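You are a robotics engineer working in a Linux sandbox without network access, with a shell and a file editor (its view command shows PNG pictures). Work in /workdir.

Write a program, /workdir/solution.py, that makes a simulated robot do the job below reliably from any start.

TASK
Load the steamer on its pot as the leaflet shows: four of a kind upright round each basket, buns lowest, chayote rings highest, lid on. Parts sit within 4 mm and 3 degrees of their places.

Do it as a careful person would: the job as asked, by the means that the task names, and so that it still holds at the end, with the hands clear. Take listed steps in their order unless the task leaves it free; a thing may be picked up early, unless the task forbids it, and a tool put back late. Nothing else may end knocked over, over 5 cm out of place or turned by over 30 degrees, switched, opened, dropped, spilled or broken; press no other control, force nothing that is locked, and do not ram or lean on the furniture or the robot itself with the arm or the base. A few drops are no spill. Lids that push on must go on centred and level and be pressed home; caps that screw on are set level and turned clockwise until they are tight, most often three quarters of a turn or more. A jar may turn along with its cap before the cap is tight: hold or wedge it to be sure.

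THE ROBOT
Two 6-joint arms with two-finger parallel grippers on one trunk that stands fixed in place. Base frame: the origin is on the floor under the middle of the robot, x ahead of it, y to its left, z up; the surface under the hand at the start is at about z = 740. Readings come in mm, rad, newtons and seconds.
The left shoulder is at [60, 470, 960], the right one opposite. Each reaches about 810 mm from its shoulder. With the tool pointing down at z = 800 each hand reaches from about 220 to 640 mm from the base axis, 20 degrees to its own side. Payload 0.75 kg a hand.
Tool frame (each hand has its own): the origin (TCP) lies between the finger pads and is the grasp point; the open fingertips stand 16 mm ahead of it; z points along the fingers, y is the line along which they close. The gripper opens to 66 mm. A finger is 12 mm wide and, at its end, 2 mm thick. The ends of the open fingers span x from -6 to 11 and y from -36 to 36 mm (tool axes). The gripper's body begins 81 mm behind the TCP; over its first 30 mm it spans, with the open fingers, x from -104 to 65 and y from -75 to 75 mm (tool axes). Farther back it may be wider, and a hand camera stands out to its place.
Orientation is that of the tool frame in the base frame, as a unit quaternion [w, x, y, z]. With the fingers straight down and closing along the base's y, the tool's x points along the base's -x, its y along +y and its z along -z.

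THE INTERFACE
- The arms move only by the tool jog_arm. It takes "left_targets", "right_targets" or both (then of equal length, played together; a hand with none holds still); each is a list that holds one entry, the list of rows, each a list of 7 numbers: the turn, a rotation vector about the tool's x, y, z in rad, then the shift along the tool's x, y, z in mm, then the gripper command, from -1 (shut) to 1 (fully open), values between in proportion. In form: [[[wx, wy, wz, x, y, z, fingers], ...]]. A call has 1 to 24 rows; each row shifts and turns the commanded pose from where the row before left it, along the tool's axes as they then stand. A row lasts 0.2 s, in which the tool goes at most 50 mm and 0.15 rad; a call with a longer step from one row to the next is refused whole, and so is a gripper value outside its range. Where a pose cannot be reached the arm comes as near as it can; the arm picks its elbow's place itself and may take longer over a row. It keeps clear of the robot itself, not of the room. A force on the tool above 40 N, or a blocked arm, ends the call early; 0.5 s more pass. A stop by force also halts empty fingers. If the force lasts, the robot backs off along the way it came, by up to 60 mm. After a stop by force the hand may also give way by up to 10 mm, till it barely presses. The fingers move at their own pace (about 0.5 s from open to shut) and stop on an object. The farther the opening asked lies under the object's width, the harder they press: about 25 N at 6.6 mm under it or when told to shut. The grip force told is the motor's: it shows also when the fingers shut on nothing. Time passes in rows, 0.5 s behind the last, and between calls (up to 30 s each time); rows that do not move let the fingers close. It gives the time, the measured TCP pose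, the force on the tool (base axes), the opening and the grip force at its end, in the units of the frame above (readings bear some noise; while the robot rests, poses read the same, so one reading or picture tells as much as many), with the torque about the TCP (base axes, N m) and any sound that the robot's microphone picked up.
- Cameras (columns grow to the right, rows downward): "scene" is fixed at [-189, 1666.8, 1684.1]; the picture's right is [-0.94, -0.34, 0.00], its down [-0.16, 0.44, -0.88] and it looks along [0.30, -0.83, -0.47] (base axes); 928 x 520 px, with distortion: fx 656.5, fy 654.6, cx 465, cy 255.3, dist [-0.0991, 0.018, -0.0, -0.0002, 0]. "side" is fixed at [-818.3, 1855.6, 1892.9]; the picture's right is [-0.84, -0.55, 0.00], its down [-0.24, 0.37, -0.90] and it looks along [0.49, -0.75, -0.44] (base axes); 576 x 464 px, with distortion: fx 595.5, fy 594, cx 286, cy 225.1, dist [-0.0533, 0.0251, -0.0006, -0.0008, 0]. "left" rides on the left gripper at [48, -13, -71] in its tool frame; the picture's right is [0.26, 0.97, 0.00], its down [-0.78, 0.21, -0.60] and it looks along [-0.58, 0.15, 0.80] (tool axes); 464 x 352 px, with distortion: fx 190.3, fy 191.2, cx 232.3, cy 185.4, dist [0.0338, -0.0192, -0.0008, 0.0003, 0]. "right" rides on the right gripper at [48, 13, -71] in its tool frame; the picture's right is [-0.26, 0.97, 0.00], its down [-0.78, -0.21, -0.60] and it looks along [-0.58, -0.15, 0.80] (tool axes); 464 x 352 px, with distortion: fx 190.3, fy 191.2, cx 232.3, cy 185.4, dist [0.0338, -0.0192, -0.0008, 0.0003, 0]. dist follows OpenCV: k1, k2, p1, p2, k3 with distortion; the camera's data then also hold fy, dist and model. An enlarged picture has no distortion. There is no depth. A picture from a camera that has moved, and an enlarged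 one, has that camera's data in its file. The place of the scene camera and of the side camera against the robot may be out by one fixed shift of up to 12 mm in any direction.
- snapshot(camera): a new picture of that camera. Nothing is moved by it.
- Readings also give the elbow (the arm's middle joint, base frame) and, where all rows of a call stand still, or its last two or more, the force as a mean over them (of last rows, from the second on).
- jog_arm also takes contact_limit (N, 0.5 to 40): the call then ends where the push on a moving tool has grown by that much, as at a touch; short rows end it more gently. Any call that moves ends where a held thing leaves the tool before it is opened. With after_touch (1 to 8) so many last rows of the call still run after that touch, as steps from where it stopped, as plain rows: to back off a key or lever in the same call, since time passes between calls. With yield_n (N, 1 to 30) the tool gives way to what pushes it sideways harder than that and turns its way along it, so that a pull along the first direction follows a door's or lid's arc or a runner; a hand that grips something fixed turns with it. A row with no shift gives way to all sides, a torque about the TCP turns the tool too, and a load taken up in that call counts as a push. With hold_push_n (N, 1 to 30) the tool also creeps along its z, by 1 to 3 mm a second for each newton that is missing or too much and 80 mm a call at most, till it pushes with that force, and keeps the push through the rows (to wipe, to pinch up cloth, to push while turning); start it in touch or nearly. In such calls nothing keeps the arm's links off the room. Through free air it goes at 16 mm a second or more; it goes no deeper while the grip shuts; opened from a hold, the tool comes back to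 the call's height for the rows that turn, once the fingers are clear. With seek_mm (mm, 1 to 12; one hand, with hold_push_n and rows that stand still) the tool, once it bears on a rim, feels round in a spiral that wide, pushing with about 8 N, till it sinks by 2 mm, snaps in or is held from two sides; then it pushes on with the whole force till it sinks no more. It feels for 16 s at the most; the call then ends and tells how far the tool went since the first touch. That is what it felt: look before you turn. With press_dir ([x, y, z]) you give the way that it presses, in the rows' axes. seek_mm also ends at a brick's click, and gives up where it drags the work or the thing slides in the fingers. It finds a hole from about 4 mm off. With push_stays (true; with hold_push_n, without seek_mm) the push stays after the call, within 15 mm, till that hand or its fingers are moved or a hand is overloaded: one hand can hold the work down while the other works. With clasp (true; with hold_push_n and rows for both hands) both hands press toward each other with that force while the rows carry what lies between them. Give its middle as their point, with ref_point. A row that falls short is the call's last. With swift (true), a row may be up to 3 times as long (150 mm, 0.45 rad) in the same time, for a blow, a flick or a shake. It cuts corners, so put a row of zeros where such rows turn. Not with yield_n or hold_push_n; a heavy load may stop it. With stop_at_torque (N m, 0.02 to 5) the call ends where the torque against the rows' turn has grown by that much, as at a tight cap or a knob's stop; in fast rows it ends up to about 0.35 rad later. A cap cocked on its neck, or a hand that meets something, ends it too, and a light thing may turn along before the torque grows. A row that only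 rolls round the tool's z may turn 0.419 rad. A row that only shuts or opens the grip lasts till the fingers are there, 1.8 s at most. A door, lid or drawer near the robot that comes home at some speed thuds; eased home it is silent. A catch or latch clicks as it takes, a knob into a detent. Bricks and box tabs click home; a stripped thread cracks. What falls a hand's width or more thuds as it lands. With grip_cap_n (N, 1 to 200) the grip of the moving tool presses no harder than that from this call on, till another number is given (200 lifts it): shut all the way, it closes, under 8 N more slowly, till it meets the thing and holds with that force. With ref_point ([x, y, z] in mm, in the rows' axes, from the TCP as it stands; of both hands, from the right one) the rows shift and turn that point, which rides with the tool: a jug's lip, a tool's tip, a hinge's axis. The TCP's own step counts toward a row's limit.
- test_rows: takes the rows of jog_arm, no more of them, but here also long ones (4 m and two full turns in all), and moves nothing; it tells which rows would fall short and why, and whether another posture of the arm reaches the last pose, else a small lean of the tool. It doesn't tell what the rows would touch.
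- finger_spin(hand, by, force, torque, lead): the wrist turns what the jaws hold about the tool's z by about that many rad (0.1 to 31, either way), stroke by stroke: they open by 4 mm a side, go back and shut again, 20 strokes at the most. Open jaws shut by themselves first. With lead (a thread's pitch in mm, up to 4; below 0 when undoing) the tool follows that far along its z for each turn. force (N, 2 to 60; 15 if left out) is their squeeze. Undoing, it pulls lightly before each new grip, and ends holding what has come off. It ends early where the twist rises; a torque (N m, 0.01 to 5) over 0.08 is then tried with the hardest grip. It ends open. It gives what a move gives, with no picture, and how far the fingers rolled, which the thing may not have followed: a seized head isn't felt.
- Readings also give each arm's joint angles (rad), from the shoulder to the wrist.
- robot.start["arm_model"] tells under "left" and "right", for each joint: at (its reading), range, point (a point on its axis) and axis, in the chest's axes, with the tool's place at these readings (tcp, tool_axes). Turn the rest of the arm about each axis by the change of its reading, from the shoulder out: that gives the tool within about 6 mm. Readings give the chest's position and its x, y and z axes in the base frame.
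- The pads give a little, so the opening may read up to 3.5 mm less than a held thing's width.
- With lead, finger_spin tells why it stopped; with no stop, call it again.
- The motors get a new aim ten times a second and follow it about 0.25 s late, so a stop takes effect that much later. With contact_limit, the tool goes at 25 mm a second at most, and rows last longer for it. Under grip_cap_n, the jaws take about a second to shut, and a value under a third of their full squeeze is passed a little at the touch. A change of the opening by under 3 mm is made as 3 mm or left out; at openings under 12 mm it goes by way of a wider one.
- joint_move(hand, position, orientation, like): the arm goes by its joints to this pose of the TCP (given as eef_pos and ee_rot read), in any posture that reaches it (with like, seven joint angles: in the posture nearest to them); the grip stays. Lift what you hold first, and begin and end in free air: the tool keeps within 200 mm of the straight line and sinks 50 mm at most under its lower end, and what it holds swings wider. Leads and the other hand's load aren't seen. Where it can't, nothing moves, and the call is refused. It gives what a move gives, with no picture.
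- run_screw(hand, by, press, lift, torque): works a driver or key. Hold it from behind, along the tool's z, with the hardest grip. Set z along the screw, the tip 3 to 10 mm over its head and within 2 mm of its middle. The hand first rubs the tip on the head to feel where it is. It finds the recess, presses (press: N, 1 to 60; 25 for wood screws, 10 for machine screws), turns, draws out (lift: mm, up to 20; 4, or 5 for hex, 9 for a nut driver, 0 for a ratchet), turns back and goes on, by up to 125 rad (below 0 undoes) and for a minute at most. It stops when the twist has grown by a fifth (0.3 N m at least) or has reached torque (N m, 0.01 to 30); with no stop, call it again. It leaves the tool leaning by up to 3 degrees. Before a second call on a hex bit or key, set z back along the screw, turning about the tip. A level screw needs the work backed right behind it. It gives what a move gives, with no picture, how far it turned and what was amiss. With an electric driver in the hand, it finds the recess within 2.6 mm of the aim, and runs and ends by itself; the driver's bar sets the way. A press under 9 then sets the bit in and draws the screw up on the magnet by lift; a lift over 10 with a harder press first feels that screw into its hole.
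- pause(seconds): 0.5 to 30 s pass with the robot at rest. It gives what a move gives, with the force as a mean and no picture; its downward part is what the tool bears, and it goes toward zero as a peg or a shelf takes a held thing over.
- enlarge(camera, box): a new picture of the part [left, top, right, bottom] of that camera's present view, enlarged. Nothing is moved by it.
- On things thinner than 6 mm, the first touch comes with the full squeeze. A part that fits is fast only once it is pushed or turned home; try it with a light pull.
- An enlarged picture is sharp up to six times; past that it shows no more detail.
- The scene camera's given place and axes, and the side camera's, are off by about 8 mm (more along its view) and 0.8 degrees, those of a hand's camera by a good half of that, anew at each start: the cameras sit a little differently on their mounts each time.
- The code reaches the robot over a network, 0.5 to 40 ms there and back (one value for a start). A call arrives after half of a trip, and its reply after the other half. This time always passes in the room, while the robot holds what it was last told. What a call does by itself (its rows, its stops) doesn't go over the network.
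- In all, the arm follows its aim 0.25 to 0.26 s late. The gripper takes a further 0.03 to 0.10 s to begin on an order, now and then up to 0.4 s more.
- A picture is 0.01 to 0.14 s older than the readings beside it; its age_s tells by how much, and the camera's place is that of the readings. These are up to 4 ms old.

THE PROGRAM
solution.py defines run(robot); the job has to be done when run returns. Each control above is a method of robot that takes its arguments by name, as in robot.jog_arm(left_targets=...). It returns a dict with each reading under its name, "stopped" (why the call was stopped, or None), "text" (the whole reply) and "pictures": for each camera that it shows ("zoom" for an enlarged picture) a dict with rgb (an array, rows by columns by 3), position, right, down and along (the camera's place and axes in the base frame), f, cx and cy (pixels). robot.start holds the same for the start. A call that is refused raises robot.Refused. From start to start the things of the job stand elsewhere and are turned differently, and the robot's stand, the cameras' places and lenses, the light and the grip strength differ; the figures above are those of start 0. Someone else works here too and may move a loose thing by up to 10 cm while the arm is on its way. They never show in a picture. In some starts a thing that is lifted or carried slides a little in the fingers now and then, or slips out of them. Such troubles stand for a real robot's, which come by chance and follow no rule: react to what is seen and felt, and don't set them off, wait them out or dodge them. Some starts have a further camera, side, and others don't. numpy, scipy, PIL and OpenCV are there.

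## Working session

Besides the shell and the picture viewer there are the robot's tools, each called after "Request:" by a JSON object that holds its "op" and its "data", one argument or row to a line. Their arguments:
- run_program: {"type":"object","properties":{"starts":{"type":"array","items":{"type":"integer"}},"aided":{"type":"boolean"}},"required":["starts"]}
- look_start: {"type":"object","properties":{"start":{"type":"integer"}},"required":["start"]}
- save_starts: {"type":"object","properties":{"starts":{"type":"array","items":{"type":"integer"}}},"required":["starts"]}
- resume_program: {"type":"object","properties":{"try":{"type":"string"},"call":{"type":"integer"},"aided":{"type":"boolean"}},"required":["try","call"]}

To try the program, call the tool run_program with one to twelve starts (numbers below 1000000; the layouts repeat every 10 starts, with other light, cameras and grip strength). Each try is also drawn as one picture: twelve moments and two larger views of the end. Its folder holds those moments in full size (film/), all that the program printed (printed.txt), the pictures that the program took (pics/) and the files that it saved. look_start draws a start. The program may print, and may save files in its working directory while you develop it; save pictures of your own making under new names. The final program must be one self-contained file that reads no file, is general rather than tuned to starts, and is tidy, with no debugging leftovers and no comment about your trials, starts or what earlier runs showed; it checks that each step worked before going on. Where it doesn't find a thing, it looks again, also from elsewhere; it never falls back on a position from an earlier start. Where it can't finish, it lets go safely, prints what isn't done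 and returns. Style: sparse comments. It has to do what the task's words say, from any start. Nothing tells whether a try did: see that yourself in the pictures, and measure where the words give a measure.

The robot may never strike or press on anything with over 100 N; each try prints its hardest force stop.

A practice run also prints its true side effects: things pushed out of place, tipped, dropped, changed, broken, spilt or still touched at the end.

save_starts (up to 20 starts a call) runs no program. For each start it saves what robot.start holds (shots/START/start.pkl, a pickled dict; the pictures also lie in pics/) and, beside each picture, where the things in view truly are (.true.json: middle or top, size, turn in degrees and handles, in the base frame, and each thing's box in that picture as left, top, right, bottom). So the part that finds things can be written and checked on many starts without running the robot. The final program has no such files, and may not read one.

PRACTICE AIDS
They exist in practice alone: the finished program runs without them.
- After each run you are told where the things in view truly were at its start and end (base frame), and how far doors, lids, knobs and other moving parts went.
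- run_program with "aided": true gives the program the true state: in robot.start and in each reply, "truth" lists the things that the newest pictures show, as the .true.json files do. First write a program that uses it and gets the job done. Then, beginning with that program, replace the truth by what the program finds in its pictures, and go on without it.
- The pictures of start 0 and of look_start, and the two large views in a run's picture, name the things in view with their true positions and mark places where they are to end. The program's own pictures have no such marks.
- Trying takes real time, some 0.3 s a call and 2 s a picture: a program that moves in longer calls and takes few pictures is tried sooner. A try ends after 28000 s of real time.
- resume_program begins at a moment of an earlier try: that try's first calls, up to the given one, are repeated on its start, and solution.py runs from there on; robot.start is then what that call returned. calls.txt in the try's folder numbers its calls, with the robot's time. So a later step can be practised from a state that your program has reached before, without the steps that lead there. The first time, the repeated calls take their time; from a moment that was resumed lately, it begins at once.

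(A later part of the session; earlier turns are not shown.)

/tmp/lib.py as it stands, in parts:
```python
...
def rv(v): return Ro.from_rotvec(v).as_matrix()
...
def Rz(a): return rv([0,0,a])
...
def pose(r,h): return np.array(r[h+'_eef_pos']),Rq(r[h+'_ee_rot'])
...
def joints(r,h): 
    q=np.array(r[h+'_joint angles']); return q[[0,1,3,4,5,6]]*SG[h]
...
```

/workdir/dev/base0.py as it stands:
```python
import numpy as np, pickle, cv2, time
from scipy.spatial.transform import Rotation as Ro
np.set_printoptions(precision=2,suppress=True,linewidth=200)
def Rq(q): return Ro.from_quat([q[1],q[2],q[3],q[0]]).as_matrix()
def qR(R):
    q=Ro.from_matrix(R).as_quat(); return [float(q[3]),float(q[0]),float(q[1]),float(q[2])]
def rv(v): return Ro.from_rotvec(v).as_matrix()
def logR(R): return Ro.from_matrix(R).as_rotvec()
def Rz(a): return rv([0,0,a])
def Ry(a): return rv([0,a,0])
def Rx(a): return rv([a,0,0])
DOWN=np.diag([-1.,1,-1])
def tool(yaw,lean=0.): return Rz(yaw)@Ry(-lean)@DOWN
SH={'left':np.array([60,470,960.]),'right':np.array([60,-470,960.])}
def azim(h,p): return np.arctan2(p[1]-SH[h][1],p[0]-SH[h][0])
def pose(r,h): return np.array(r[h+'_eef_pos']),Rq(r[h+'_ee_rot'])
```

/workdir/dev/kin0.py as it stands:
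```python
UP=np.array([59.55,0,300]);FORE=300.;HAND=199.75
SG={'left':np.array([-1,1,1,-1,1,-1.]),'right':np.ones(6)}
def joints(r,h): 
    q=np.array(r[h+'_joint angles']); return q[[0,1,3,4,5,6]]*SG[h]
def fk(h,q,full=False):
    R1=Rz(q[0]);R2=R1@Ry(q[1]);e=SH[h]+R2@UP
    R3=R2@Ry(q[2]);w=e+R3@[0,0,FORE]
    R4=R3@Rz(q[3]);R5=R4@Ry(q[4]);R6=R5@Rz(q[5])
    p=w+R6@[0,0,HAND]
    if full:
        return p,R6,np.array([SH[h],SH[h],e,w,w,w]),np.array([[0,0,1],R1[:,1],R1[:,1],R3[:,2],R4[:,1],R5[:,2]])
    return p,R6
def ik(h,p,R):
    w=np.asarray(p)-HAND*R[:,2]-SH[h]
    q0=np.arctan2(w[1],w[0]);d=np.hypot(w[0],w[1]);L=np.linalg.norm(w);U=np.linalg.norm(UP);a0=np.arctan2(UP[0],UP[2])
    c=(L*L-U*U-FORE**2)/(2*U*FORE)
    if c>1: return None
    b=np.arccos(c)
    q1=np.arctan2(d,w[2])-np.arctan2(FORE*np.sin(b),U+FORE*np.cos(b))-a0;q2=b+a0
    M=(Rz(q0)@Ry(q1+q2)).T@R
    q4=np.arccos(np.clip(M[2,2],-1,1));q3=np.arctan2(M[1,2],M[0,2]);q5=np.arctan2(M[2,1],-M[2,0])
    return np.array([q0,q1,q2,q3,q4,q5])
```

View /workdir/v/a.png

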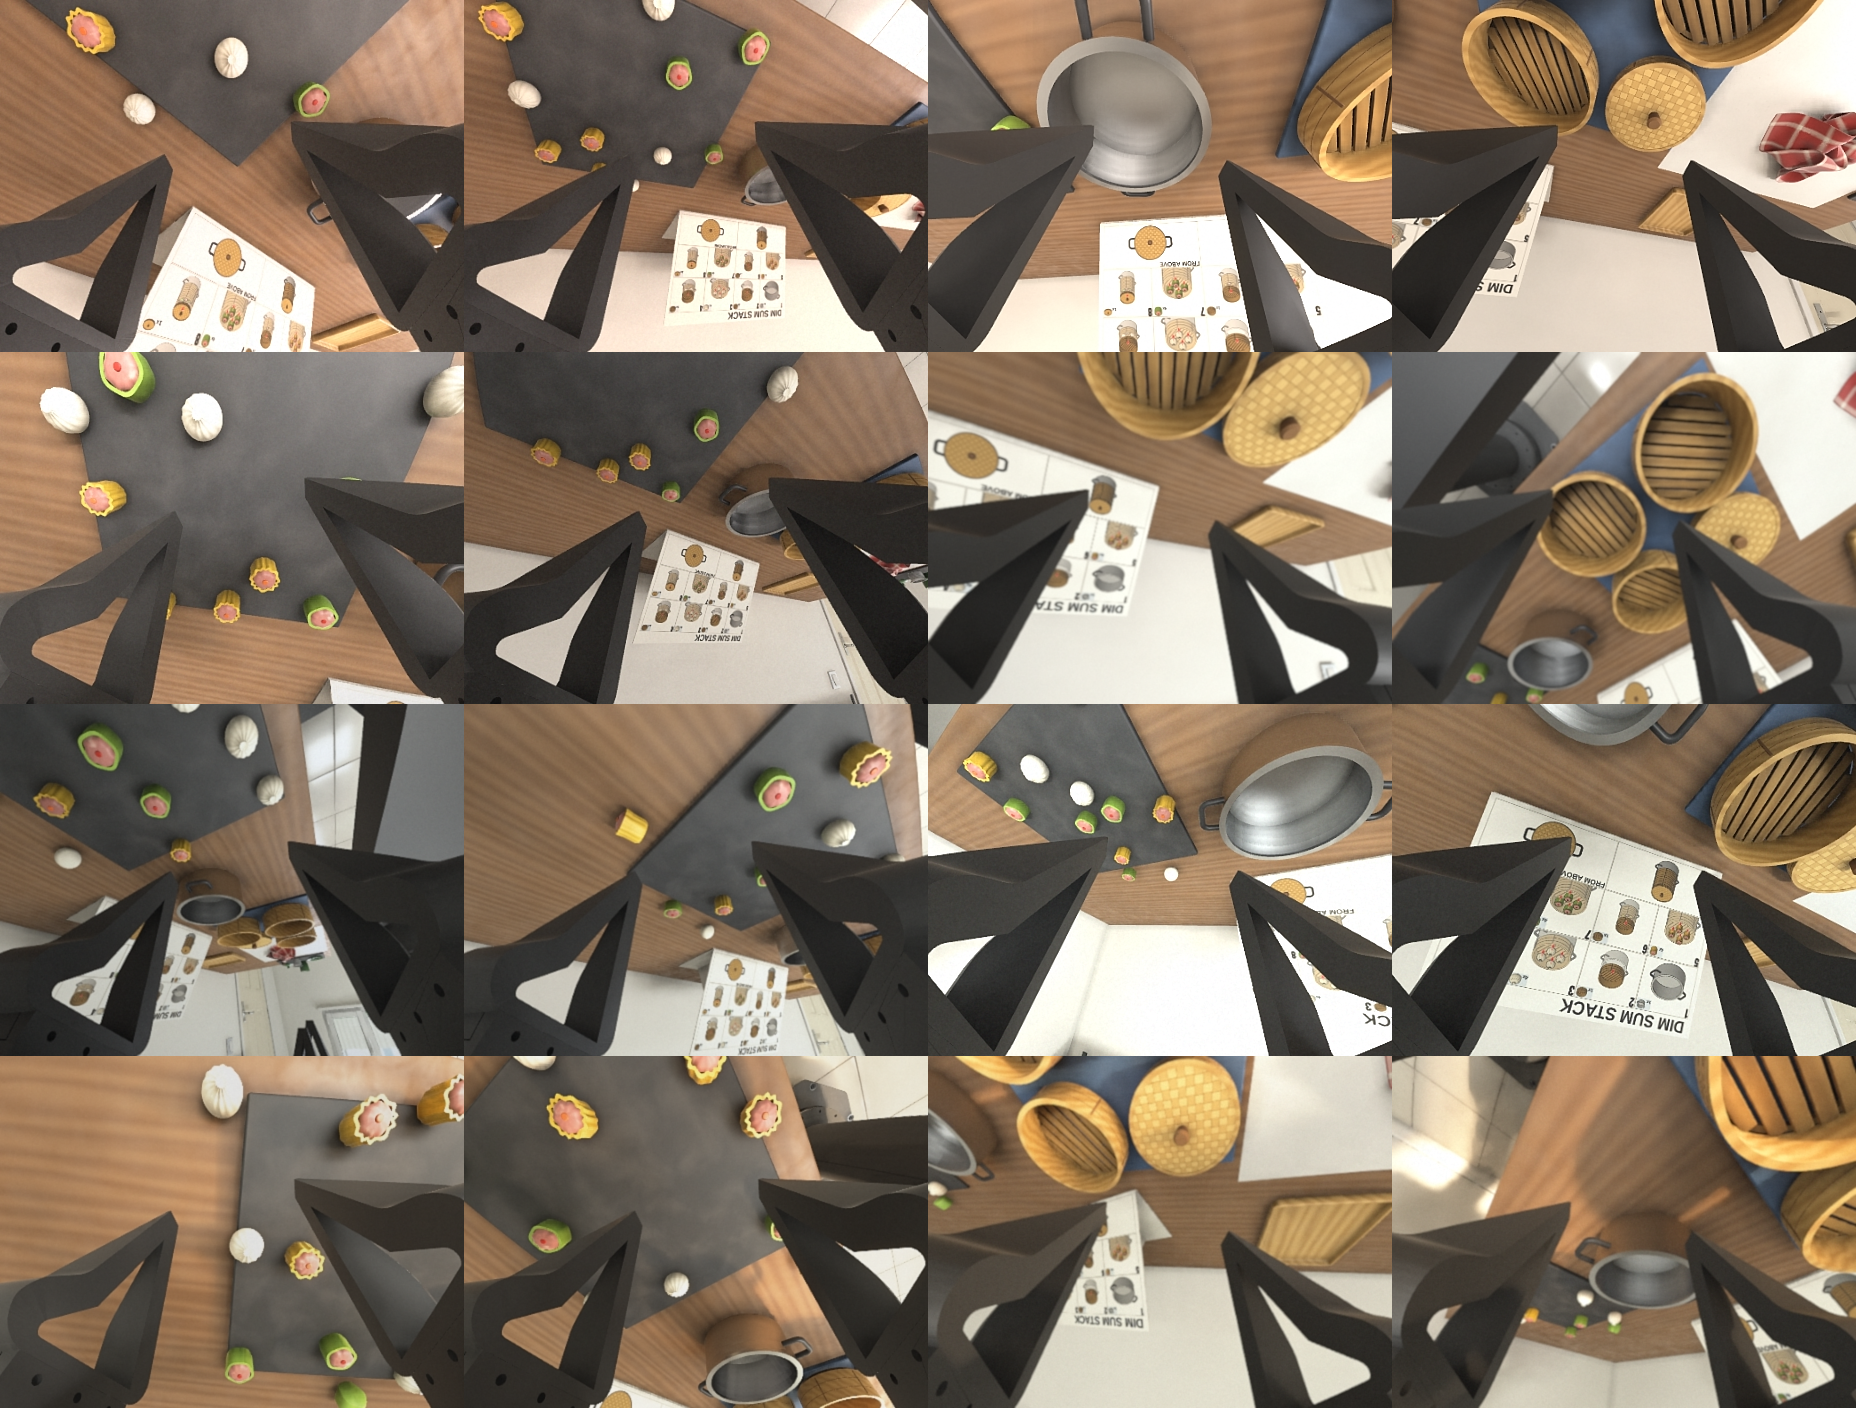

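```bash
cd /workdir; cat > dev/truepose.py <<'E'
from scipy.optimize import least_squares
def proj(pic,B,c,P):
    X=(P-c)@B.T;x=X[...,0]/X[...,2];y=X[...,1]/X[...,2]
    if 'dist' in pic:
        k1,k2,p1,p2,k3=pic['dist'];r2=x*x+y*y;f=1+k1*r2+k2*r2*r2
        x,y=x*f+2*p1*x*y+p2*(r2+2*x*x),y*f+p1*(r2+2*y*y)+2*p2*x*y
    return np.stack([pic['f']*x+pic['cx'],pic.get('fy',pic['f'])*y+pic['cy']],-1)
TH=np.linspace(0,2*np.pi,32,endpoint=False)
def shape(t):
    c=np.array(t['centre']);n=t['name']
    def ring(r,z): return c+np.c_[r*np.cos(TH),r*np.sin(TH),0*TH+z]
    if 'dumpling' in n: return np.r_[ring(14,-16),ring(15,11),ring(2,16)]
    if 'chayote' in n: return np.r_[ring(16,-13.5),ring(16.5,9),ring(2,13.5)]
    if 'bun' in n: return np.r_[ring(14,-15),ring(17,-9),ring(16,0),ring(11,7),ring(3,15)]
def blobs(rgb):
    hsv=cv2.cvtColor(rgb.astype(np.float32)/255,cv2.COLOR_RGB2HSV);H,S,V=hsv[...,0],hsv[...,1],hsv[...,2]
    out=[]
    for kind,m in dict(chayote=(H>58)&(H<120)&(S>.3)&(V>.15),dumpling=(H>34)&(H<56)&(S>.55)&(V>.25),bun=(S<.3)&(V>.58)).items():
        m=cv2.morphologyEx(m.astype(np.uint8),cv2.MORPH_CLOSE,np.ones((3,3)))
        for c in cv2.findContours(m,cv2.RETR_EXTERNAL,cv2.CHAIN_APPROX_NONE)[0]:
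            hl=cv2.convexHull(c);M=cv2.moments(hl)
            x,y,w,hh=cv2.boundingRect(c)
            if M['m00']<60 or M['m00']>6000 or x<2 or y<2 or x+w>462 or y+hh>350: continue
            out.append((kind,np.array([M['m10'],M['m01']])/M['m00'],M['m00']+cv2.arcLength(hl,True)/2))
    return out
def cen(u):
    M=cv2.moments(cv2.convexHull(u.astype(np.float32)));return np.array([M['m10'],M['m01']])/M['m00'],M['m00']
def match(pic,truth,B,c,gate):
    bl=blobs(pic['rgb']);M=[]
    for t in truth:
        s=shape(t)
        if s is None or t['tilt'] or ((s-c)@B[2]).min()<30: continue
        X=(np.array(t['centre'])-c)@B.T
        if np.hypot(X[0],X[1])>1.45*X[2]: continue
        u,a=cen(proj(pic,B,c,s))
        b=[(np.linalg.norm(b[1]-u),b[1]) for b in bl if b[0] in t['name'] and .8<b[2]/a<1.2]
        if b and min(x[0] for x in b)<gate: M.append((s,min(b,key=lambda x:x[0])[1],np.array(t['centre'])))
    return M
def truepose(pic,truth):
    B0=np.array([pic['right'],pic['down'],pic['along']]);c0=np.array(pic['position'])
    x=np.zeros(6)
    for gate in (25,4):
        B=B0@rv(x[:3]).T;M=match(pic,truth,B,c0+x[3:],gate)
        if len(M)<4: return
        for it in range(2):
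            B=B0@rv(x[:3]).T
            P=np.array([m[2] for m in M]);U=np.array([m[1]-cen(proj(pic,B,c0+x[3:],m[0]))[0] for m in M])+proj(pic,B,c0+x[3:],P)
            r=least_squares(lambda x:np.r_[(proj(pic,B0@rv(x[:3]).T,c0+x[3:],P)-U).ravel(),x[3:]/30],x,loss='soft_l1',f_scale=.7,x_scale=[.01]*3+[3]*3);x=r.x
    cov=np.linalg.inv(r.jac.T@r.jac)*.5**2
    return rv(r.x[:3])@B0.T,c0+r.x[3:],r.x,np.sqrt(np.mean(r.fun**2)),len(M),np.sqrt(np.diag(cov)),P,U
E
cat dev/base0.py dev/kin0.py dev/truepose.py > /tmp/lib.py; cat > dev/an2.py <<'E'
exec(open('/tmp/lib.py').read())
D={}
for s in (0,11,24,35):
  L=pickle.load(open(f'runs/007_start{s}/log.pkl','rb'));D[s]=[]
  for e in L[:66]:
    if 'pic' not in e: continue
    h=e['h'];pic=e['pic']['pictures'][h];o=truepose(pic,e['pic']['truth'])
    if o is None: continue
    p,R=pose(e.get('r2',e['r']),h)
    dR=rv(o[2][:3]);dt=o[1]+dR@(p-pic['position'])-p
    q=joints(e['r'],h);Ra=Rz(q[0]).T
    D[s].append(dict(q=q,pic={k:v for k,v in pic.items() if k!='rgb'},P=o[6],U=o[7],e={k:v for k,v in e.items() if k!='pic'}))
    if s in(0,24) and o[4]>4: print(s,e['j'],q,'rot',np.degrees(Ra@o[2][:3]),'tcp',np.round(Ra@dt,1),'rms %.2f'%o[3],o[4],np.round(o[5][3:].max(),1))
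pickle.dump(D,open('/tmp/D.pkl','wb'))
E
python3 dev/an2.py
```

```text
0 0 [ 0.41 -0.32  2.14  0.35  1.   -0.83] rot [ 0.73 -1.6  -0.4 ] tcp [0.9 7.7 6.9] rms 0.26 5 4.3
0 2 [ 0.44 -0.26  2.14  0.35  1.04 -0.92] rot [ 1.46 -1.56 -0.37] tcp [1.5 4.6 7.5] rms 0.35 6 3.8
0 0 [ 0.3   0.07  1.75  0.04  1.22 -0.34] rot [ 2.56 -0.85  0.6 ] tcp [2.4 2.4 6. ] rms 0.30 6 5.5
0 2 [ 0.3   0.02  1.78  0.    1.23 -0.37] rot [ 1.43 -0.56  0.49] tcp [3.  7.6 8.3] rms 0.41 6 5.5
0 0 [ 0.63  0.22  1.81 -0.03  1.05  0.25] rot [ 1.56 -0.62 -0.02] tcp [3.3 3.7 5. ] rms 0.36 5 3.4
0 2 [ 0.62  0.17  1.79 -0.07  1.06  0.23] rot [ 0.3  -0.39 -0.12] tcp [3.5 8.4 2.6] rms 0.43 6 4.3
0 0 [ 0.88 -0.09  1.93 -0.09  1.06  0.31] rot [ 1.45 -0.63  0.54] tcp [1.3 6.5 5.6] rms 0.22 6 4.2
0 2 [ 0.89 -0.15  1.87 -0.13  0.98  0.39] rot [0.87 0.2  0.32] tcp [4.5 6.5 4.1] rms 0.42 5 5.8
0 0 [ 0.36  0.09  1.75 -0.01  1.44 -0.02] rot [-0.64 -0.66 -0.26] tcp [ 3.7 20.4  8. ] rms 0.43 5 9.4
0 2 [ 0.34  0.13  1.75 -0.04  1.37 -0.04] rot [1.41 0.09 0.27] tcp [6.2 9.3 8. ] rms 0.52 6 6.2
0 0 [ 0.75 -0.42  2.3  -0.28  1.02  0.85] rot [ 2.07 -0.83  0.48] tcp [-3.1  3.9  4.8] rms 0.51 7 2.8
0 2 [ 0.78 -0.5   2.26 -0.35  0.99  0.9 ] rot [0.35 0.52 0.21] tcp [ 1.5 12.1  3.4] rms 0.35 6 5.4
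0 0 [ 0.64 -0.15  2.31  0.02  0.98 -0.59] rot [ 2.08 -0.9  -0.28] tcp [3.  6.4 5.2] rms 0.47 5 2.3
0 0 [ 0.58  0.12  2.1   0.38  0.59 -0.79] rot [ 1.05 -0.19 -0.84] tcp [ 3.5 -1.2  9.9] rms 0.51 6 1.6
0 2 [ 0.56  0.19  2.06  0.43  0.5  -0.78] rot [ 2.3  -0.61 -1.3 ] tcp [ 2.4 -5.4 11.7] rms 1.01 5 2.3
24 2 [ 1.08  0.16  1.79 -0.34  0.69  0.67] rot [-0.69 -1.64  2.29] tcp [-6.3 14.9  0.8] rms 0.37 5 3.0
24 0 [ 0.64 -0.03  2.32 -0.03  0.91 -0.43] rot [ 0.07 -4.56  2.57] tcp [-8.7  3.7  2.3] rms 0.69 5 3.6
24 0 [ 0.8   0.24  2.03 -0.01  1.   -0.07] rot [ 1.99 -3.4   1.94] tcp [-6.   5.3  5.6] rms 0.42 5 2.8
24 2 [ 0.77  0.23  2.03 -0.07  0.9  -0.07] rot [ 0.09 -3.18  1.72] tcp [-6.4  8.5  3.7] rms 0.51 7 1.3
```

```bash
cd /workdir; cat > dev/exp0.py <<'E'
class A:
    def __init__(s,robot,h): s.r=robot;s.h=h;s.g=1.;s.q=None
    def jm(s,p,R):
        s.q=ik(s.h,p,R);s.last=s.r.joint_move(hand=s.h,position=list(map(float,p)),orientation=qR(R));return s.last
    def path(s,P,**k):
        p0,R0=fk(s.h,s.q);rows=[]
        for p1,R1 in P:
            rows.append([*map(float,logR(R0.T@R1)),*map(float,R0.T@(p1-p0)),s.g]);p0,R0=p1,R1
        for i in range(0,len(rows),24): s.last=s.r.jog_arm(**{s.h+'_targets':[rows[i:i+24]]},**k)
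        s.q=ik(s.h,p0,R0);return s.last
    def goq(s,q1,v=25):
        q0=s.q;n=int(np.ceil(max(np.linalg.norm(fk(s.h,q1)[0]-fk(s.h,q0)[0])/v,np.abs(q1-q0).max()/.07,1)))+1
        u=np.arange(1,n+1)/n;u=u*u*(3-2*u)
        return s.path([fk(s.h,q0+(q1-q0)*k) for k in u])
    def line(s,p1,R1,v=20,**k):
        p0,R0=fk(s.h,s.q);w=logR(R0.T@R1);p1=np.array(p1,float)
        n=int(np.ceil(max(np.linalg.norm(p1-p0)/v,np.linalg.norm(w)/.07,1)))+1
        u=np.arange(1,n+1)/n;u=u*u*(3-2*u)
        return s.path([(p0+(p1-p0)*k,R0@rv(w*k)) for k in u],**k)
    def grip(s,g,**k):
        s.g=float(g);return s.path([fk(s.h,s.q)],**k)
def zoom_at(robot,cam,pic,P,half):
    X=np.array([pic['right'],pic['down'],pic['along']])@(P-pic['position']);x,y=X[:2]/X[2];r2=x*x+y*y
    f=1+pic['dist'][0]*r2+pic['dist'][1]*r2*r2;u=pic['f']*x*f+pic['cx'];v=pic['f']*y*f+pic['cy'];H,W=pic['rgb'].shape[:2]
    a=half*pic['f']/X[2]
    return robot.enlarge(camera=cam,box=[int(max(0,u-a)),int(max(0,v-a)),int(min(W,u+a)),int(min(H,v+a))])['pictures']['zoom']
E
cat dev/base0.py dev/kin0.py dev/exp0.py > solution.py; cat >> solution.py <<'E'
def run(robot):
    rng=np.random.default_rng(int(robot.start['left_eef_pos'][0]*10))
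    T=robot.start['truth'];bk=[np.array(t['centre']) for t in T if 'basket' in t['name']]
    h='left';a=A(robot,h);log=[];geo={}
    sc=robot.start['pictures']['scene']
    def strip(r): return {k:v for k,v in r.items() if k not in('text',)}
    def shot(tag):
        r=robot.pause(seconds=.5);log.append(dict(tag=tag,h=h,qc=a.q,r=strip(r),pic=strip(robot.snapshot(camera=h))))
    mid=np.mean(bk,0)+[20,-20,0]
    p=mid+[-10,0,210];a.jm(p,tool(azim(h,p),-.3));q0=a.q.copy();shot('base')
    for j in range(6):
        for d in (.08,.04,0,-.04,-.08,-.04,0):
            q=q0.copy();q[j]+=d;a.goq(q);shot(f'j{j}')
    for i in range(40):
        while 1:
            yaw=rng.uniform(-2.2,1.2);lean=rng.uniform(-.6,.7);R=tool(yaw,lean)
            p=mid+[0,0,28]+rng.normal(0,25,3)*[1,1,0]-R@[48,-13,-71]-R@[-.35,.1,.93]*rng.uniform(240,340)
            q=ik(h,p,R)
            if q is not None and p[2]>900 and p[0]>230 and p[1]>60 and q[2]>.45 and 0.4<q[4]<2.1 and abs(q[3])<1.3 and abs(q[5])<2.5 and q[2]<2.7 and min(fk(h,a.q+(q-a.q)*u)[0][2] for u in np.linspace(0,1,9))>880: break
        a.goq(q);shot('rand')
    pickle.dump(log,open('log.pkl','wb'))
    p=np.array([420,400,960.]);v=p-sc['position'];v/=np.linalg.norm(v)
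    b=min(bk,key=lambda c:c[0]+c[1]*.5)
    a.goq(ik(h,p,tool(0)))
    for g in (1,0,-1):
        a.grip(g);robot.pause(seconds=.5);geo[f'own{g}']=robot.snapshot(camera=h)['pictures'][h]
    a.grip(1)
    d=np.array([0,1.,0]);R=tool(0);a.line(b+d*72+[0,0,100],R);a.line(b+d*72+[0,0,22],R)
    geo['pre']=robot.snapshot(camera=h)['pictures'][h]
    r=a.grip(-1);print(r['text'])
    r=a.line(b+d*72+[0,0,200],R);print(r['left_gripper_width'],[t for t in r.get('truth',[]) if 'basket' in t['name']])
    r=robot.snapshot(camera=h);geo['held']=r['pictures'][h];print([t for t in r['truth'] if 'basket' in t['name']],a.last['left_eef_pos'],a.last['left_ee_rot'])
    c=b+[0,0,178]
    rr=A(robot,'right');pp=np.array([c[0]+20,-90,940.]);rr.jm(pp,tool(np.pi/2,.85));robot.pause(seconds=.5)
    pic=robot.snapshot(camera='right')['pictures']['right'];geo['r']=pic
    geo['rz']=zoom_at(robot,'right',pic,c,90)
    a.line(b+d*72+[0,0,330],R)
    geo['rz2']=zoom_at(robot,'right',pic,c+[0,0,130],80)
    a.line(b+d*72+[0,0,20],R);a.grip(1);a.line(b+d*72+[0,0,150],R)
    p=np.array([pp[0],220,940.])
    for k,yaw in enumerate((0,-np.pi/2)):
        a.line(p,tool(yaw));robot.pause(seconds=.5);geo[f'f{k}']=zoom_at(robot,'right',pic,p+[0,0,60],100);geo[f'f{k}']['r']=strip(a.last)
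        geo[f't{k}']=zoom_at(robot,'right',pic,p+[0,0,15],45)
    pickle.dump(geo,open('geo.pkl','wb'))
E
```

```text
(no output)
```

Request:
{"op": "run_program", "data": {
  "starts": [0,17,21],
  "aided": true
}}

```text
start 0: the program ran to its end; ended at 404 s after 304 calls; force stops 0; side effects: none; picture: runs/008_start0/film.png
truly, at the start (base frame, mm): small steamer pot middle [466.0, 77.0, 775.0], turned -11.0 degrees; small bamboo basket middle [334.0, 336.0, 778.0], turned -91.0 degrees; white bun middle [497.0, -170.0, 765.0], turned -8.0 degrees; white bun middle [281.0, -222.0, 765.0], turned 173.0 degrees; white bun middle [612.0, -219.0, 755.0], turned 43.0 degrees; white bun middle [439.0, -378.0, 765.0], turned 111.0 degrees; small bamboo basket middle [500.0, 333.0, 778.0], turned -66.0 degrees; yellow pork dumpling middle [570.0, -282.0, 766.0], turned 102.0 degrees; yellow pork dumpling middle [488.0, -292.0, 766.0], turned 87.0 degrees; yellow pork dumpling middle [351.0, -378.0, 766.0], turned 96.0 degrees; yellow pork dumpling middle [536.0, -364.0, 766.0], turned -62.0 degrees; small bamboo basket middle [336.0, 502.0, 778.0], turned -41.0 degrees; stuffed chayote ring middle [464.0, -73.0, 763.0], turned 30.0 degrees; stuffed chayote ring middle [284.0, -98.0, 763.0], turned -69.0 degrees; stuffed chayote ring middle [343.0, -181.0, 763.0], turned -39.0 degrees; stuffed chayote ring middle [278.0, -407.0, 758.0], turned 35.0 degrees
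truly, at the end (base frame, mm): small steamer pot middle [466.0, 77.0, 775.0], turned -11.0 degrees; small bamboo basket middle [320.0, 339.0, 778.0], turned -103.0 degrees; white bun middle [497.0, -170.0, 765.0], turned -8.0 degrees; white bun middle [281.0, -222.0, 765.0], turned 173.0 degrees; white bun middle [612.0, -219.0, 755.0], turned 43.0 degrees; white bun middle [439.0, -378.0, 765.0], turned 111.0 degrees; small bamboo basket middle [500.0, 333.0, 778.0], turned -66.0 degrees; yellow pork dumpling middle [570.0, -282.0, 766.0], turned 102.0 degrees; yellow pork dumpling middle [488.0, -292.0, 766.0], turned 87.0 degrees; yellow pork dumpling middle [351.0, -378.0, 766.0], turned 96.0 degrees; yellow pork dumpling middle [536.0, -364.0, 766.0], turned -62.0 degrees; small bamboo basket middle [331.0, 486.0, 778.0], turned -36.0 degrees; stuffed chayote ring middle [464.0, -73.0, 763.0], turned 30.0 degrees; stuffed chayote ring middle [284.0, -98.0, 763.0], turned -69.0 degrees; stuffed chayote ring middle [343.0, -181.0, 763.0], turned -39.0 degrees; stuffed chayote ring middle [278.0, -407.0, 758.0], turned 35.0 degrees
t: 378.2
left_eef_pos: [332.1, 409.3, 798.6]
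left_ee_rot: [-0.003, -0.003, 1.0, 0.001]
left_ft_force: [0.7, 1.0, 8.2]
left_mean force: [0.98, 1.0, 7.04]
left_torque: [0.09, 0.24, 0.01]
left_gripper_width: 8.9
left_gripper_force: 25.0
left_joint angles: [0.22, 0.173, 0.0, 2.367, 0.002, 0.611, 0.222]
left_elbow: [167.1, 446.0, 1245.1]
right_eef_pos: [298.7, -189.5, 1091.1]
right_ee_rot: [-0.005, -0.002, 1.0, -0.008]
right_ft_force: [-0.7, -0.4, -1.0]
right_mean force: [-0.05, -0.07, -0.3]
right_torque: [0.04, -0.01, -0.01]
right_gripper_width: 65.9
right_gripper_force: 0.0
right_joint angles: [0.866, 0.049, 0.0, 1.408, -0.002, 1.705, 0.862]
right_elbow: [107.9, -413.8, 1257.0]
left joints allow a turn about the tool's z of: [3.142, -2.793]
chest position: [-0.1, -0.0, 960.0]
chest axes: [[1.0, 0.0, 0.0001], [0.0, 1.0, 0.0001], [-0.0001, -0.0001, 1.0]]
8.9 [{'name': 'small bamboo basket', 'centre': [315.0, 340.0, 944.0], 'size': [150.0, 150.0, 56.0], 'yaw': -103.0, 'tilt': 1, 'foot_top_z': [914.0, 974.0]}, {'name': 'small bamboo basket', 'centre': [500.0, 333.0, 778.0], 'size': [150.0, 150.0, 56.0], 'yaw': -66.0, 'tilt': 0, 'foot_top_z': [750.0, 806.0]}, {'name': 'small bamboo basket', 'centre': [326.0, 487.0, 945.0], 'size': [150.0, 150.0, 56.0], 'yaw': -36.0, 'tilt': 2, 'foot_top_z': [914.0, 975.0]}]
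[{'name': 'small bamboo basket', 'centre': [315.0, 340.0, 944.0], 'size': [150.0, 150.0, 56.0], 'yaw': -103.0, 'tilt': 1, 'foot_top_z': [914.0, 974.0]}, {'name': 'small bamboo basket', 'centre': [500.0, 333.0, 778.0], 'size': [150.0, 150.0, 56.0], 'yaw': -66.0, 'tilt': 0, 'foot_top_z': [750.0, 806.0]}, {'name': 'small bamboo basket', 'centre': [326.0, 487.0, 945.0], 'size': [150.0, 150.0, 56.0], 'yaw': -36.0, 'tilt': 2, 'foot_top_z': [914.0, 975.0]}] [327.6, 409.7, 966.1] [-0.016, -0.002, 1.0, 0.003]

start 17: the program crashed; ended at 96 s after 134 calls; force stops 0; side effects: none; picture: runs/008_start17/film.png
truly, at the start (base frame, mm): small steamer pot middle [389.0, 103.0, 775.0], turned -6.0 degrees; small bamboo basket middle [351.0, 358.0, 778.0], turned -94.0 degrees; white bun middle [313.0, -24.0, 765.0], turned -179.0 degrees; white bun middle [586.0, -45.0, 765.0], turned -167.0 degrees; white bun middle [375.0, -389.0, 753.0], turned -63.0 degrees; white bun middle [254.0, -181.0, 755.0], turned -139.0 degrees; small bamboo basket middle [516.0, 345.0, 778.0], turned -69.0 degrees; yellow pork dumpling middle [367.0, -173.0, 766.0], turned 28.0 degrees; yellow pork dumpling middle [420.0, -81.0, 766.0], turned 126.0 degrees; yellow pork dumpling middle [633.0, -153.0, 755.0], turned 85.0 degrees; yellow pork dumpling middle [432.0, -326.0, 766.0], turned -92.0 degrees; small bamboo basket middle [363.0, 523.0, 778.0], turned -44.0 degrees; stuffed chayote ring middle [299.0, -108.0, 763.0], turned 33.0 degrees; stuffed chayote ring middle [234.0, -344.0, 757.0], turned -94.0 degrees; stuffed chayote ring middle [462.0, -216.0, 763.0], turned -20.0 degrees; stuffed chayote ring middle [571.0, -328.0, 763.0], turned -31.0 degrees
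truly, at the end (base frame, mm): small steamer pot middle [389.0, 103.0, 775.0], turned -6.0 degrees; small bamboo basket middle [351.0, 358.0, 778.0], turned -94.0 degrees; white bun middle [313.0, -24.0, 765.0], turned -179.0 degrees; white bun middle [586.0, -45.0, 765.0], turned -167.0 degrees; white bun middle [375.0, -389.0, 753.0], turned -63.0 degrees; white bun middle [254.0, -181.0, 755.0], turned -139.0 degrees; small bamboo basket middle [516.0, 345.0, 778.0], turned -69.0 degrees; yellow pork dumpling middle [367.0, -173.0, 766.0], turned 28.0 degrees; yellow pork dumpling middle [420.0, -81.0, 766.0], turned 126.0 degrees; yellow pork dumpling middle [633.0, -153.0, 755.0], turned 85.0 degrees; yellow pork dumpling middle [432.0, -326.0, 766.0], turned -92.0 degrees; small bamboo basket middle [363.0, 523.0, 778.0], turned -44.0 degrees; stuffed chayote ring middle [299.0, -108.0, 763.0], turned 33.0 degrees; stuffed chayote ring middle [234.0, -344.0, 757.0], turned -94.0 degrees; stuffed chayote ring middle [462.0, -216.0, 763.0], turned -20.0 degrees; stuffed chayote ring middle [571.0, -328.0, 763.0], turned -31.0 degrees
Traceback (most recent call last):
  File "solution.py", line 84, in run
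    a.goq(q);shot('rand')
    ~~~~~^^^
  File "solution.py", line 52, in goq
    return s.path([fk(s.h,q0+(q1-q0)*k) for k in u])
           ~~~~~~^^^^^^^^^^^^^^^^^^^^^^^^^^^^^^^^^^^
  File "solution.py", line 47, in path
    for i in range(0,len(rows),24): s.last=s.r.jog_arm(**{s.h+'_targets':[rows[i:i+24]]},**k)
                                           ~~~~~~~~~~~^^^^^^^^^^^^^^^^^^^^^^^^^^^^^^^^^^^^^^^
Refused: row 3 steps farther than a row can; nothing moved

start 21: the program ran to its end; ended at 384 s after 297 calls; force stops 0; side effects: none; picture: runs/008_start21/film.png
truly, at the start (base frame, mm): small steamer pot middle [481.0, 23.0, 775.0], turned -91.0 degrees; small bamboo basket middle [341.0, 272.0, 778.0], turned -95.0 degrees; white bun middle [286.0, -293.0, 765.0], turned 163.0 degrees; white bun middle [329.0, -111.0, 765.0], turned -103.0 degrees; white bun middle [367.0, -305.0, 765.0], turned -165.0 degrees; white bun middle [374.0, -429.0, 765.0], turned 20.0 degrees; small bamboo basket middle [506.0, 259.0, 778.0], turned -70.0 degrees; yellow pork dumpling middle [580.0, -348.0, 766.0], turned 34.0 degrees; yellow pork dumpling middle [447.0, -401.0, 766.0], turned 78.0 degrees; yellow pork dumpling middle [566.0, -262.0, 766.0], turned -92.0 degrees; yellow pork dumpling middle [512.0, -226.0, 766.0], turned -78.0 degrees; small bamboo basket middle [354.0, 438.0, 778.0], turned -45.0 degrees; stuffed chayote ring middle [417.0, -163.0, 763.0], turned -110.0 degrees; stuffed chayote ring middle [342.0, -367.0, 763.0], turned 104.0 degrees; stuffed chayote ring middle [260.0, -379.0, 759.0], turned 135.0 degrees; stuffed chayote ring middle [558.0, -148.0, 763.0], turned 55.0 degrees
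truly, at the end (base frame, mm): small steamer pot middle [481.0, 23.0, 775.0], turned -91.0 degrees; small bamboo basket middle [326.0, 273.0, 778.0], turned -107.0 degrees; white bun middle [286.0, -293.0, 765.0], turned 163.0 degrees; white bun middle [329.0, -111.0, 765.0], turned -103.0 degrees; white bun middle [367.0, -305.0, 765.0], turned -165.0 degrees; white bun middle [374.0, -429.0, 765.0], turned 20.0 degrees; small bamboo basket middle [506.0, 259.0, 778.0], turned -70.0 degrees; yellow pork dumpling middle [580.0, -348.0, 766.0], turned 34.0 degrees; yellow pork dumpling middle [447.0, -401.0, 766.0], turned 78.0 degrees; yellow pork dumpling middle [566.0, -262.0, 766.0], turned -92.0 degrees; yellow pork dumpling middle [512.0, -226.0, 766.0], turned -78.0 degrees; small bamboo basket middle [346.0, 418.0, 778.0], turned -39.0 degrees; stuffed chayote ring middle [417.0, -163.0, 763.0], turned -110.0 degrees; stuffed chayote ring middle [342.0, -367.0, 763.0], turned 104.0 degrees; stuffed chayote ring middle [260.0, -379.0, 759.0], turned 135.0 degrees; stuffed chayote ring middle [558.0, -148.0, 763.0], turned 55.0 degrees
t: 358.5
left_eef_pos: [340.8, 343.4, 798.7]
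left_ee_rot: [-0.004, -0.004, 1.0, 0.0]
left_ft_force: [1.7, 0.4, 4.7]
left_mean force: [1.34, 0.37, 4.15]
left_torque: [-0.13, 0.06, 0.1]
left_gripper_width: 9.0
left_gripper_force: 32.7
left_joint angles: [0.421, 0.236, 0.0, 2.258, 0.005, 0.653, 0.422]
left_elbow: [177.1, 418.1, 1238.1]
right_eef_pos: [445.1, -282.1, 990.2]
right_ee_rot: [-0.009, -0.002, 1.0, -0.004]
right_ft_force: [0.9, 0.8, 0.4]
right_mean force: [1.33, 0.77, 0.57]
right_torque: [-0.04, 0.07, -0.04]
right_gripper_width: 66.1
right_gripper_force: 0.0
right_joint angles: [0.454, 0.264, 0.0, 1.456, 0.002, 1.442, 0.449]
right_elbow: [182.0, -411.0, 1234.1]
left joints allow a turn about the tool's z of: [3.491, -2.618]
chest position: [0.1, -0.1, 960.1]
chest axes: [[1.0, 0.0, 0.0], [0.0, 1.0, 0.0], [0.0, 0.0, 1.0]]
9.0 [{'name': 'small bamboo basket', 'centre': [324.0, 278.0, 941.0], 'size': [150.0, 150.0, 56.0], 'yaw': -105.0, 'tilt': 3, 'foot_top_z': [907.0, 975.0]}, {'name': 'small bamboo basket', 'centre': [506.0, 259.0, 778.0], 'size': [150.0, 150.0, 56.0], 'yaw': -70.0, 'tilt': 0, 'foot_top_z': [750.0, 806.0]}, {'name': 'small bamboo basket', 'centre': [340.0, 424.0, 949.0], 'size': [150.0, 150.0, 56.0], 'yaw': -38.0, 'tilt': 3, 'foot_top_z': [914.0, 983.0]}]
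[{'name': 'small bamboo basket', 'centre': [324.0, 278.0, 941.0], 'size': [150.0, 150.0, 56.0], 'yaw': -105.0, 'tilt': 3, 'foot_top_z': [907.0, 975.0]}, {'name': 'small bamboo basket', 'centre': [506.0, 259.0, 778.0], 'size': [150.0, 150.0, 56.0], 'yaw': -70.0, 'tilt': 0, 'foot_top_z': [750.0, 806.0]}, {'name': 'small bamboo basket', 'centre': [340.0, 424.0, 949.0], 'size': [150.0, 150.0, 56.0], 'yaw': -38.0, 'tilt': 3, 'foot_top_z': [915.0, 983.0]}] [336.1, 345.5, 964.4] [-0.018, -0.001, 1.0, 0.007]
```

```bash
cd /workdir; cat > /tmp/a.py <<'E'
exec(open('/tmp/lib.py').read())
g=pickle.load(open('runs/008_start0/geo.pkl','rb'))
ks=['own1','own0','own-1','held','rz','rz2','r','pre','f0','t0','f1','t1']
P=[cv2.resize(g[k]['rgb'],(464,352)) for k in ks]
cv2.imwrite('v/a.png',np.vstack([np.hstack(P[i:i+4]) for i in (0,4,8)])[...,::-1])
for k in ks[4:]: print(k,g[k]['f'],g[k]['position'],g[k]['cx'],g[k]['cy'])
print(g['f0']['r']['left_eef_pos'],g['f1']['r']['left_eef_pos'])
E
python3 /tmp/a.py
```

```text
rz 983.9 [ 338.6 -173.2  946. ] 55.8 89.3
rz2 1084.4 [ 338.6 -173.2  946. ] -24.0 -201.2
r 190.3 [ 338.6 -173.2  946. ] 232.3 185.4
pre 190.3 [284.4 396.  871.3] 232.3 185.4
f0 688.1 [ 338.6 -173.3  945.9] 125.3 30.2
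t0 1541.3 [ 338.6 -173.3  945.9] 32.2 19.2
f1 688.1 [ 338.6 -173.3  945.9] 125.3 30.2
t1 1541.3 [ 338.6 -173.3  945.9] 32.2 19.2
[350.7, 224.2, 932.1] [351.4, 222.7, 933.0]
```

View /workdir/v/a.png

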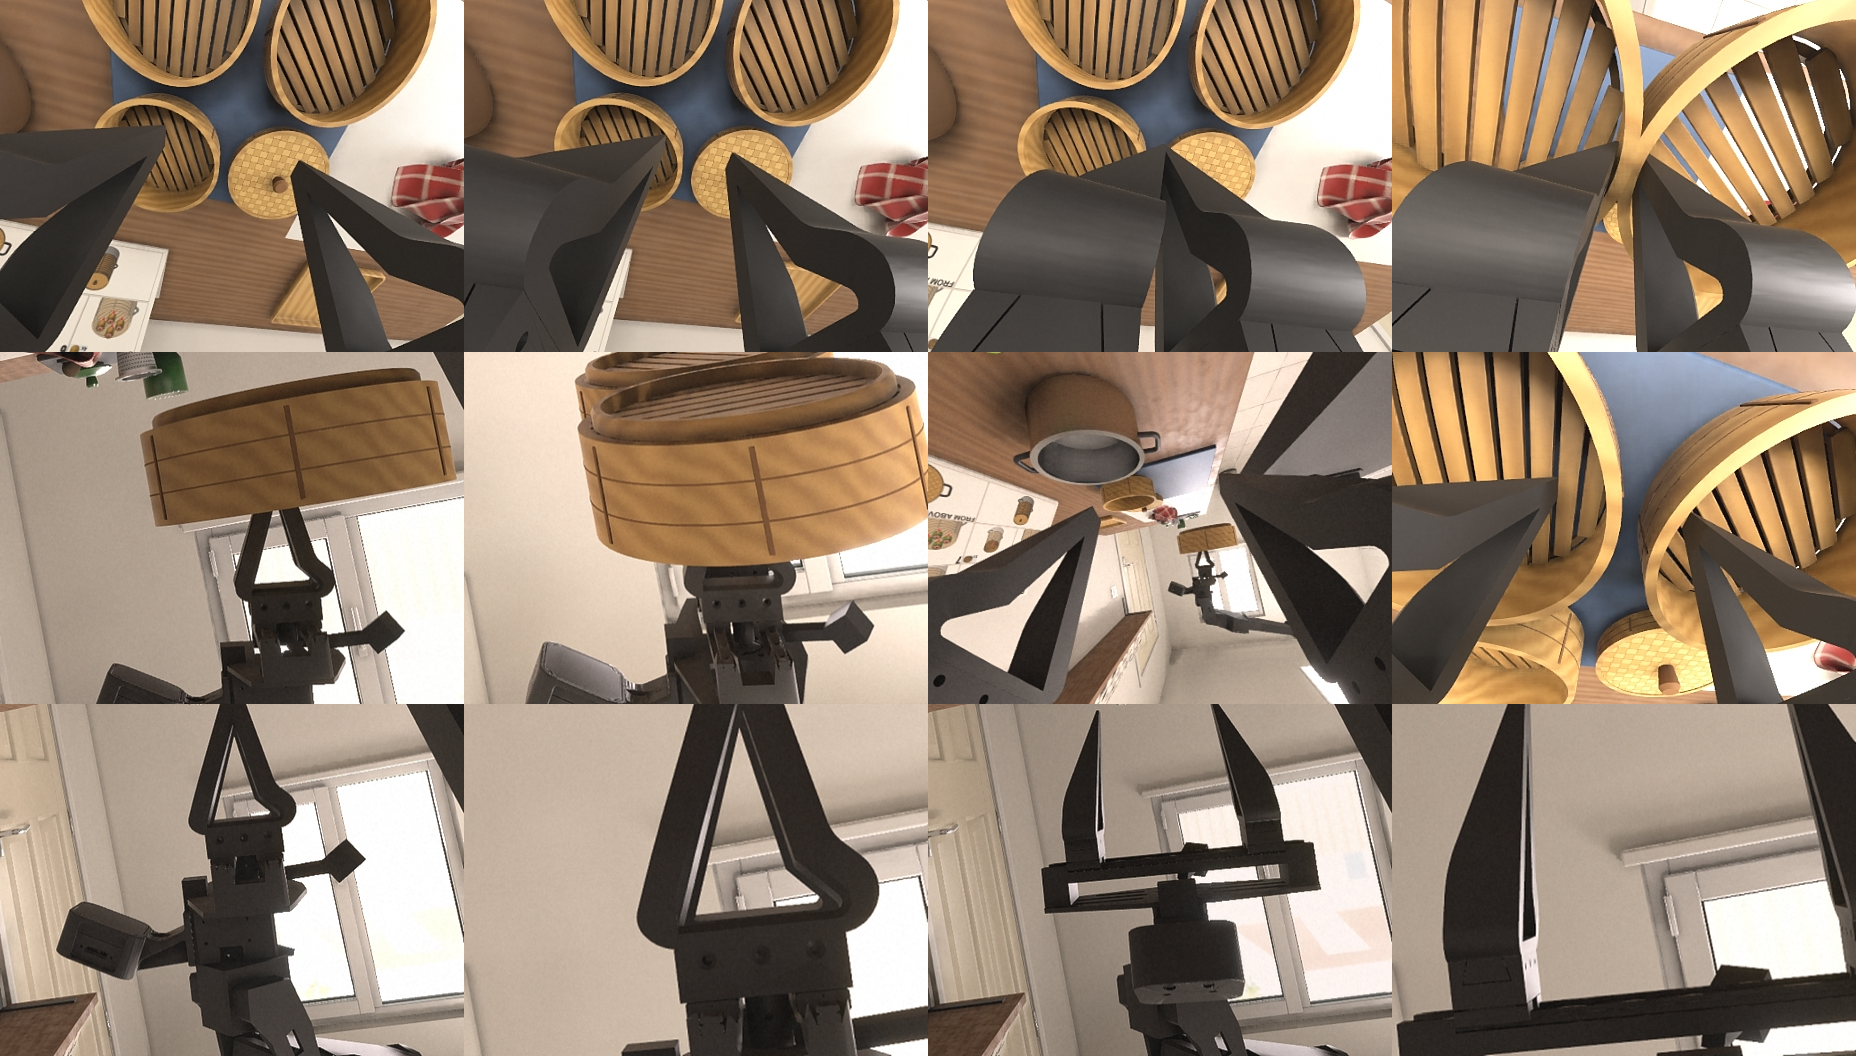

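```bash
cd /workdir; cat > /tmp/a.py <<'E'
exec(open('/tmp/lib.py').read())
g=pickle.load(open('runs/008_start0/geo.pkl','rb'))
def rect(pic,c,ex,ez,W,H,s):
    u,v=np.meshgrid((np.arange(W*s)/s-W/2),-(np.arange(H*s)/s-H/2))
    P=np.array(c)+u[...,None]*ex+v[...,None]*ez
    B=np.array([pic['right'],pic['down'],pic['along']]);m=proj(pic,B,pic['position'],P).astype(np.float32)
    o=cv2.remap(pic['rgb'],m[...,0],m[...,1],cv2.INTER_CUBIC);o=(255*(o/255.)**.7).astype(np.uint8)
    for k in range(0,max(W,H)+1,10):
        o[:,min(k*s,W*s-1)][::6]=(255,0,0);o[min(k*s,H*s-1)][::6]=(255,0,0)
    return o
X=np.array([1.,0,0]);Z=np.array([0,0,1.])
a=rect(g['f0'],[350,224-33,985],X,Z,200,160,4);b=rect(g['f1'],[350,222,985],X,Z,200,160,4)
c=rect(g['rz'],[330,340,950],X,Z,200,90,4);d=rect(g['rz2'],[330,340,1075],X,Z,200,90,4)
cv2.imwrite('v/a.png',np.vstack([np.hstack([a,b]),np.hstack([c,d])])[...,::-1])
E
python3 /tmp/a.py
```

```text
(no output)
```

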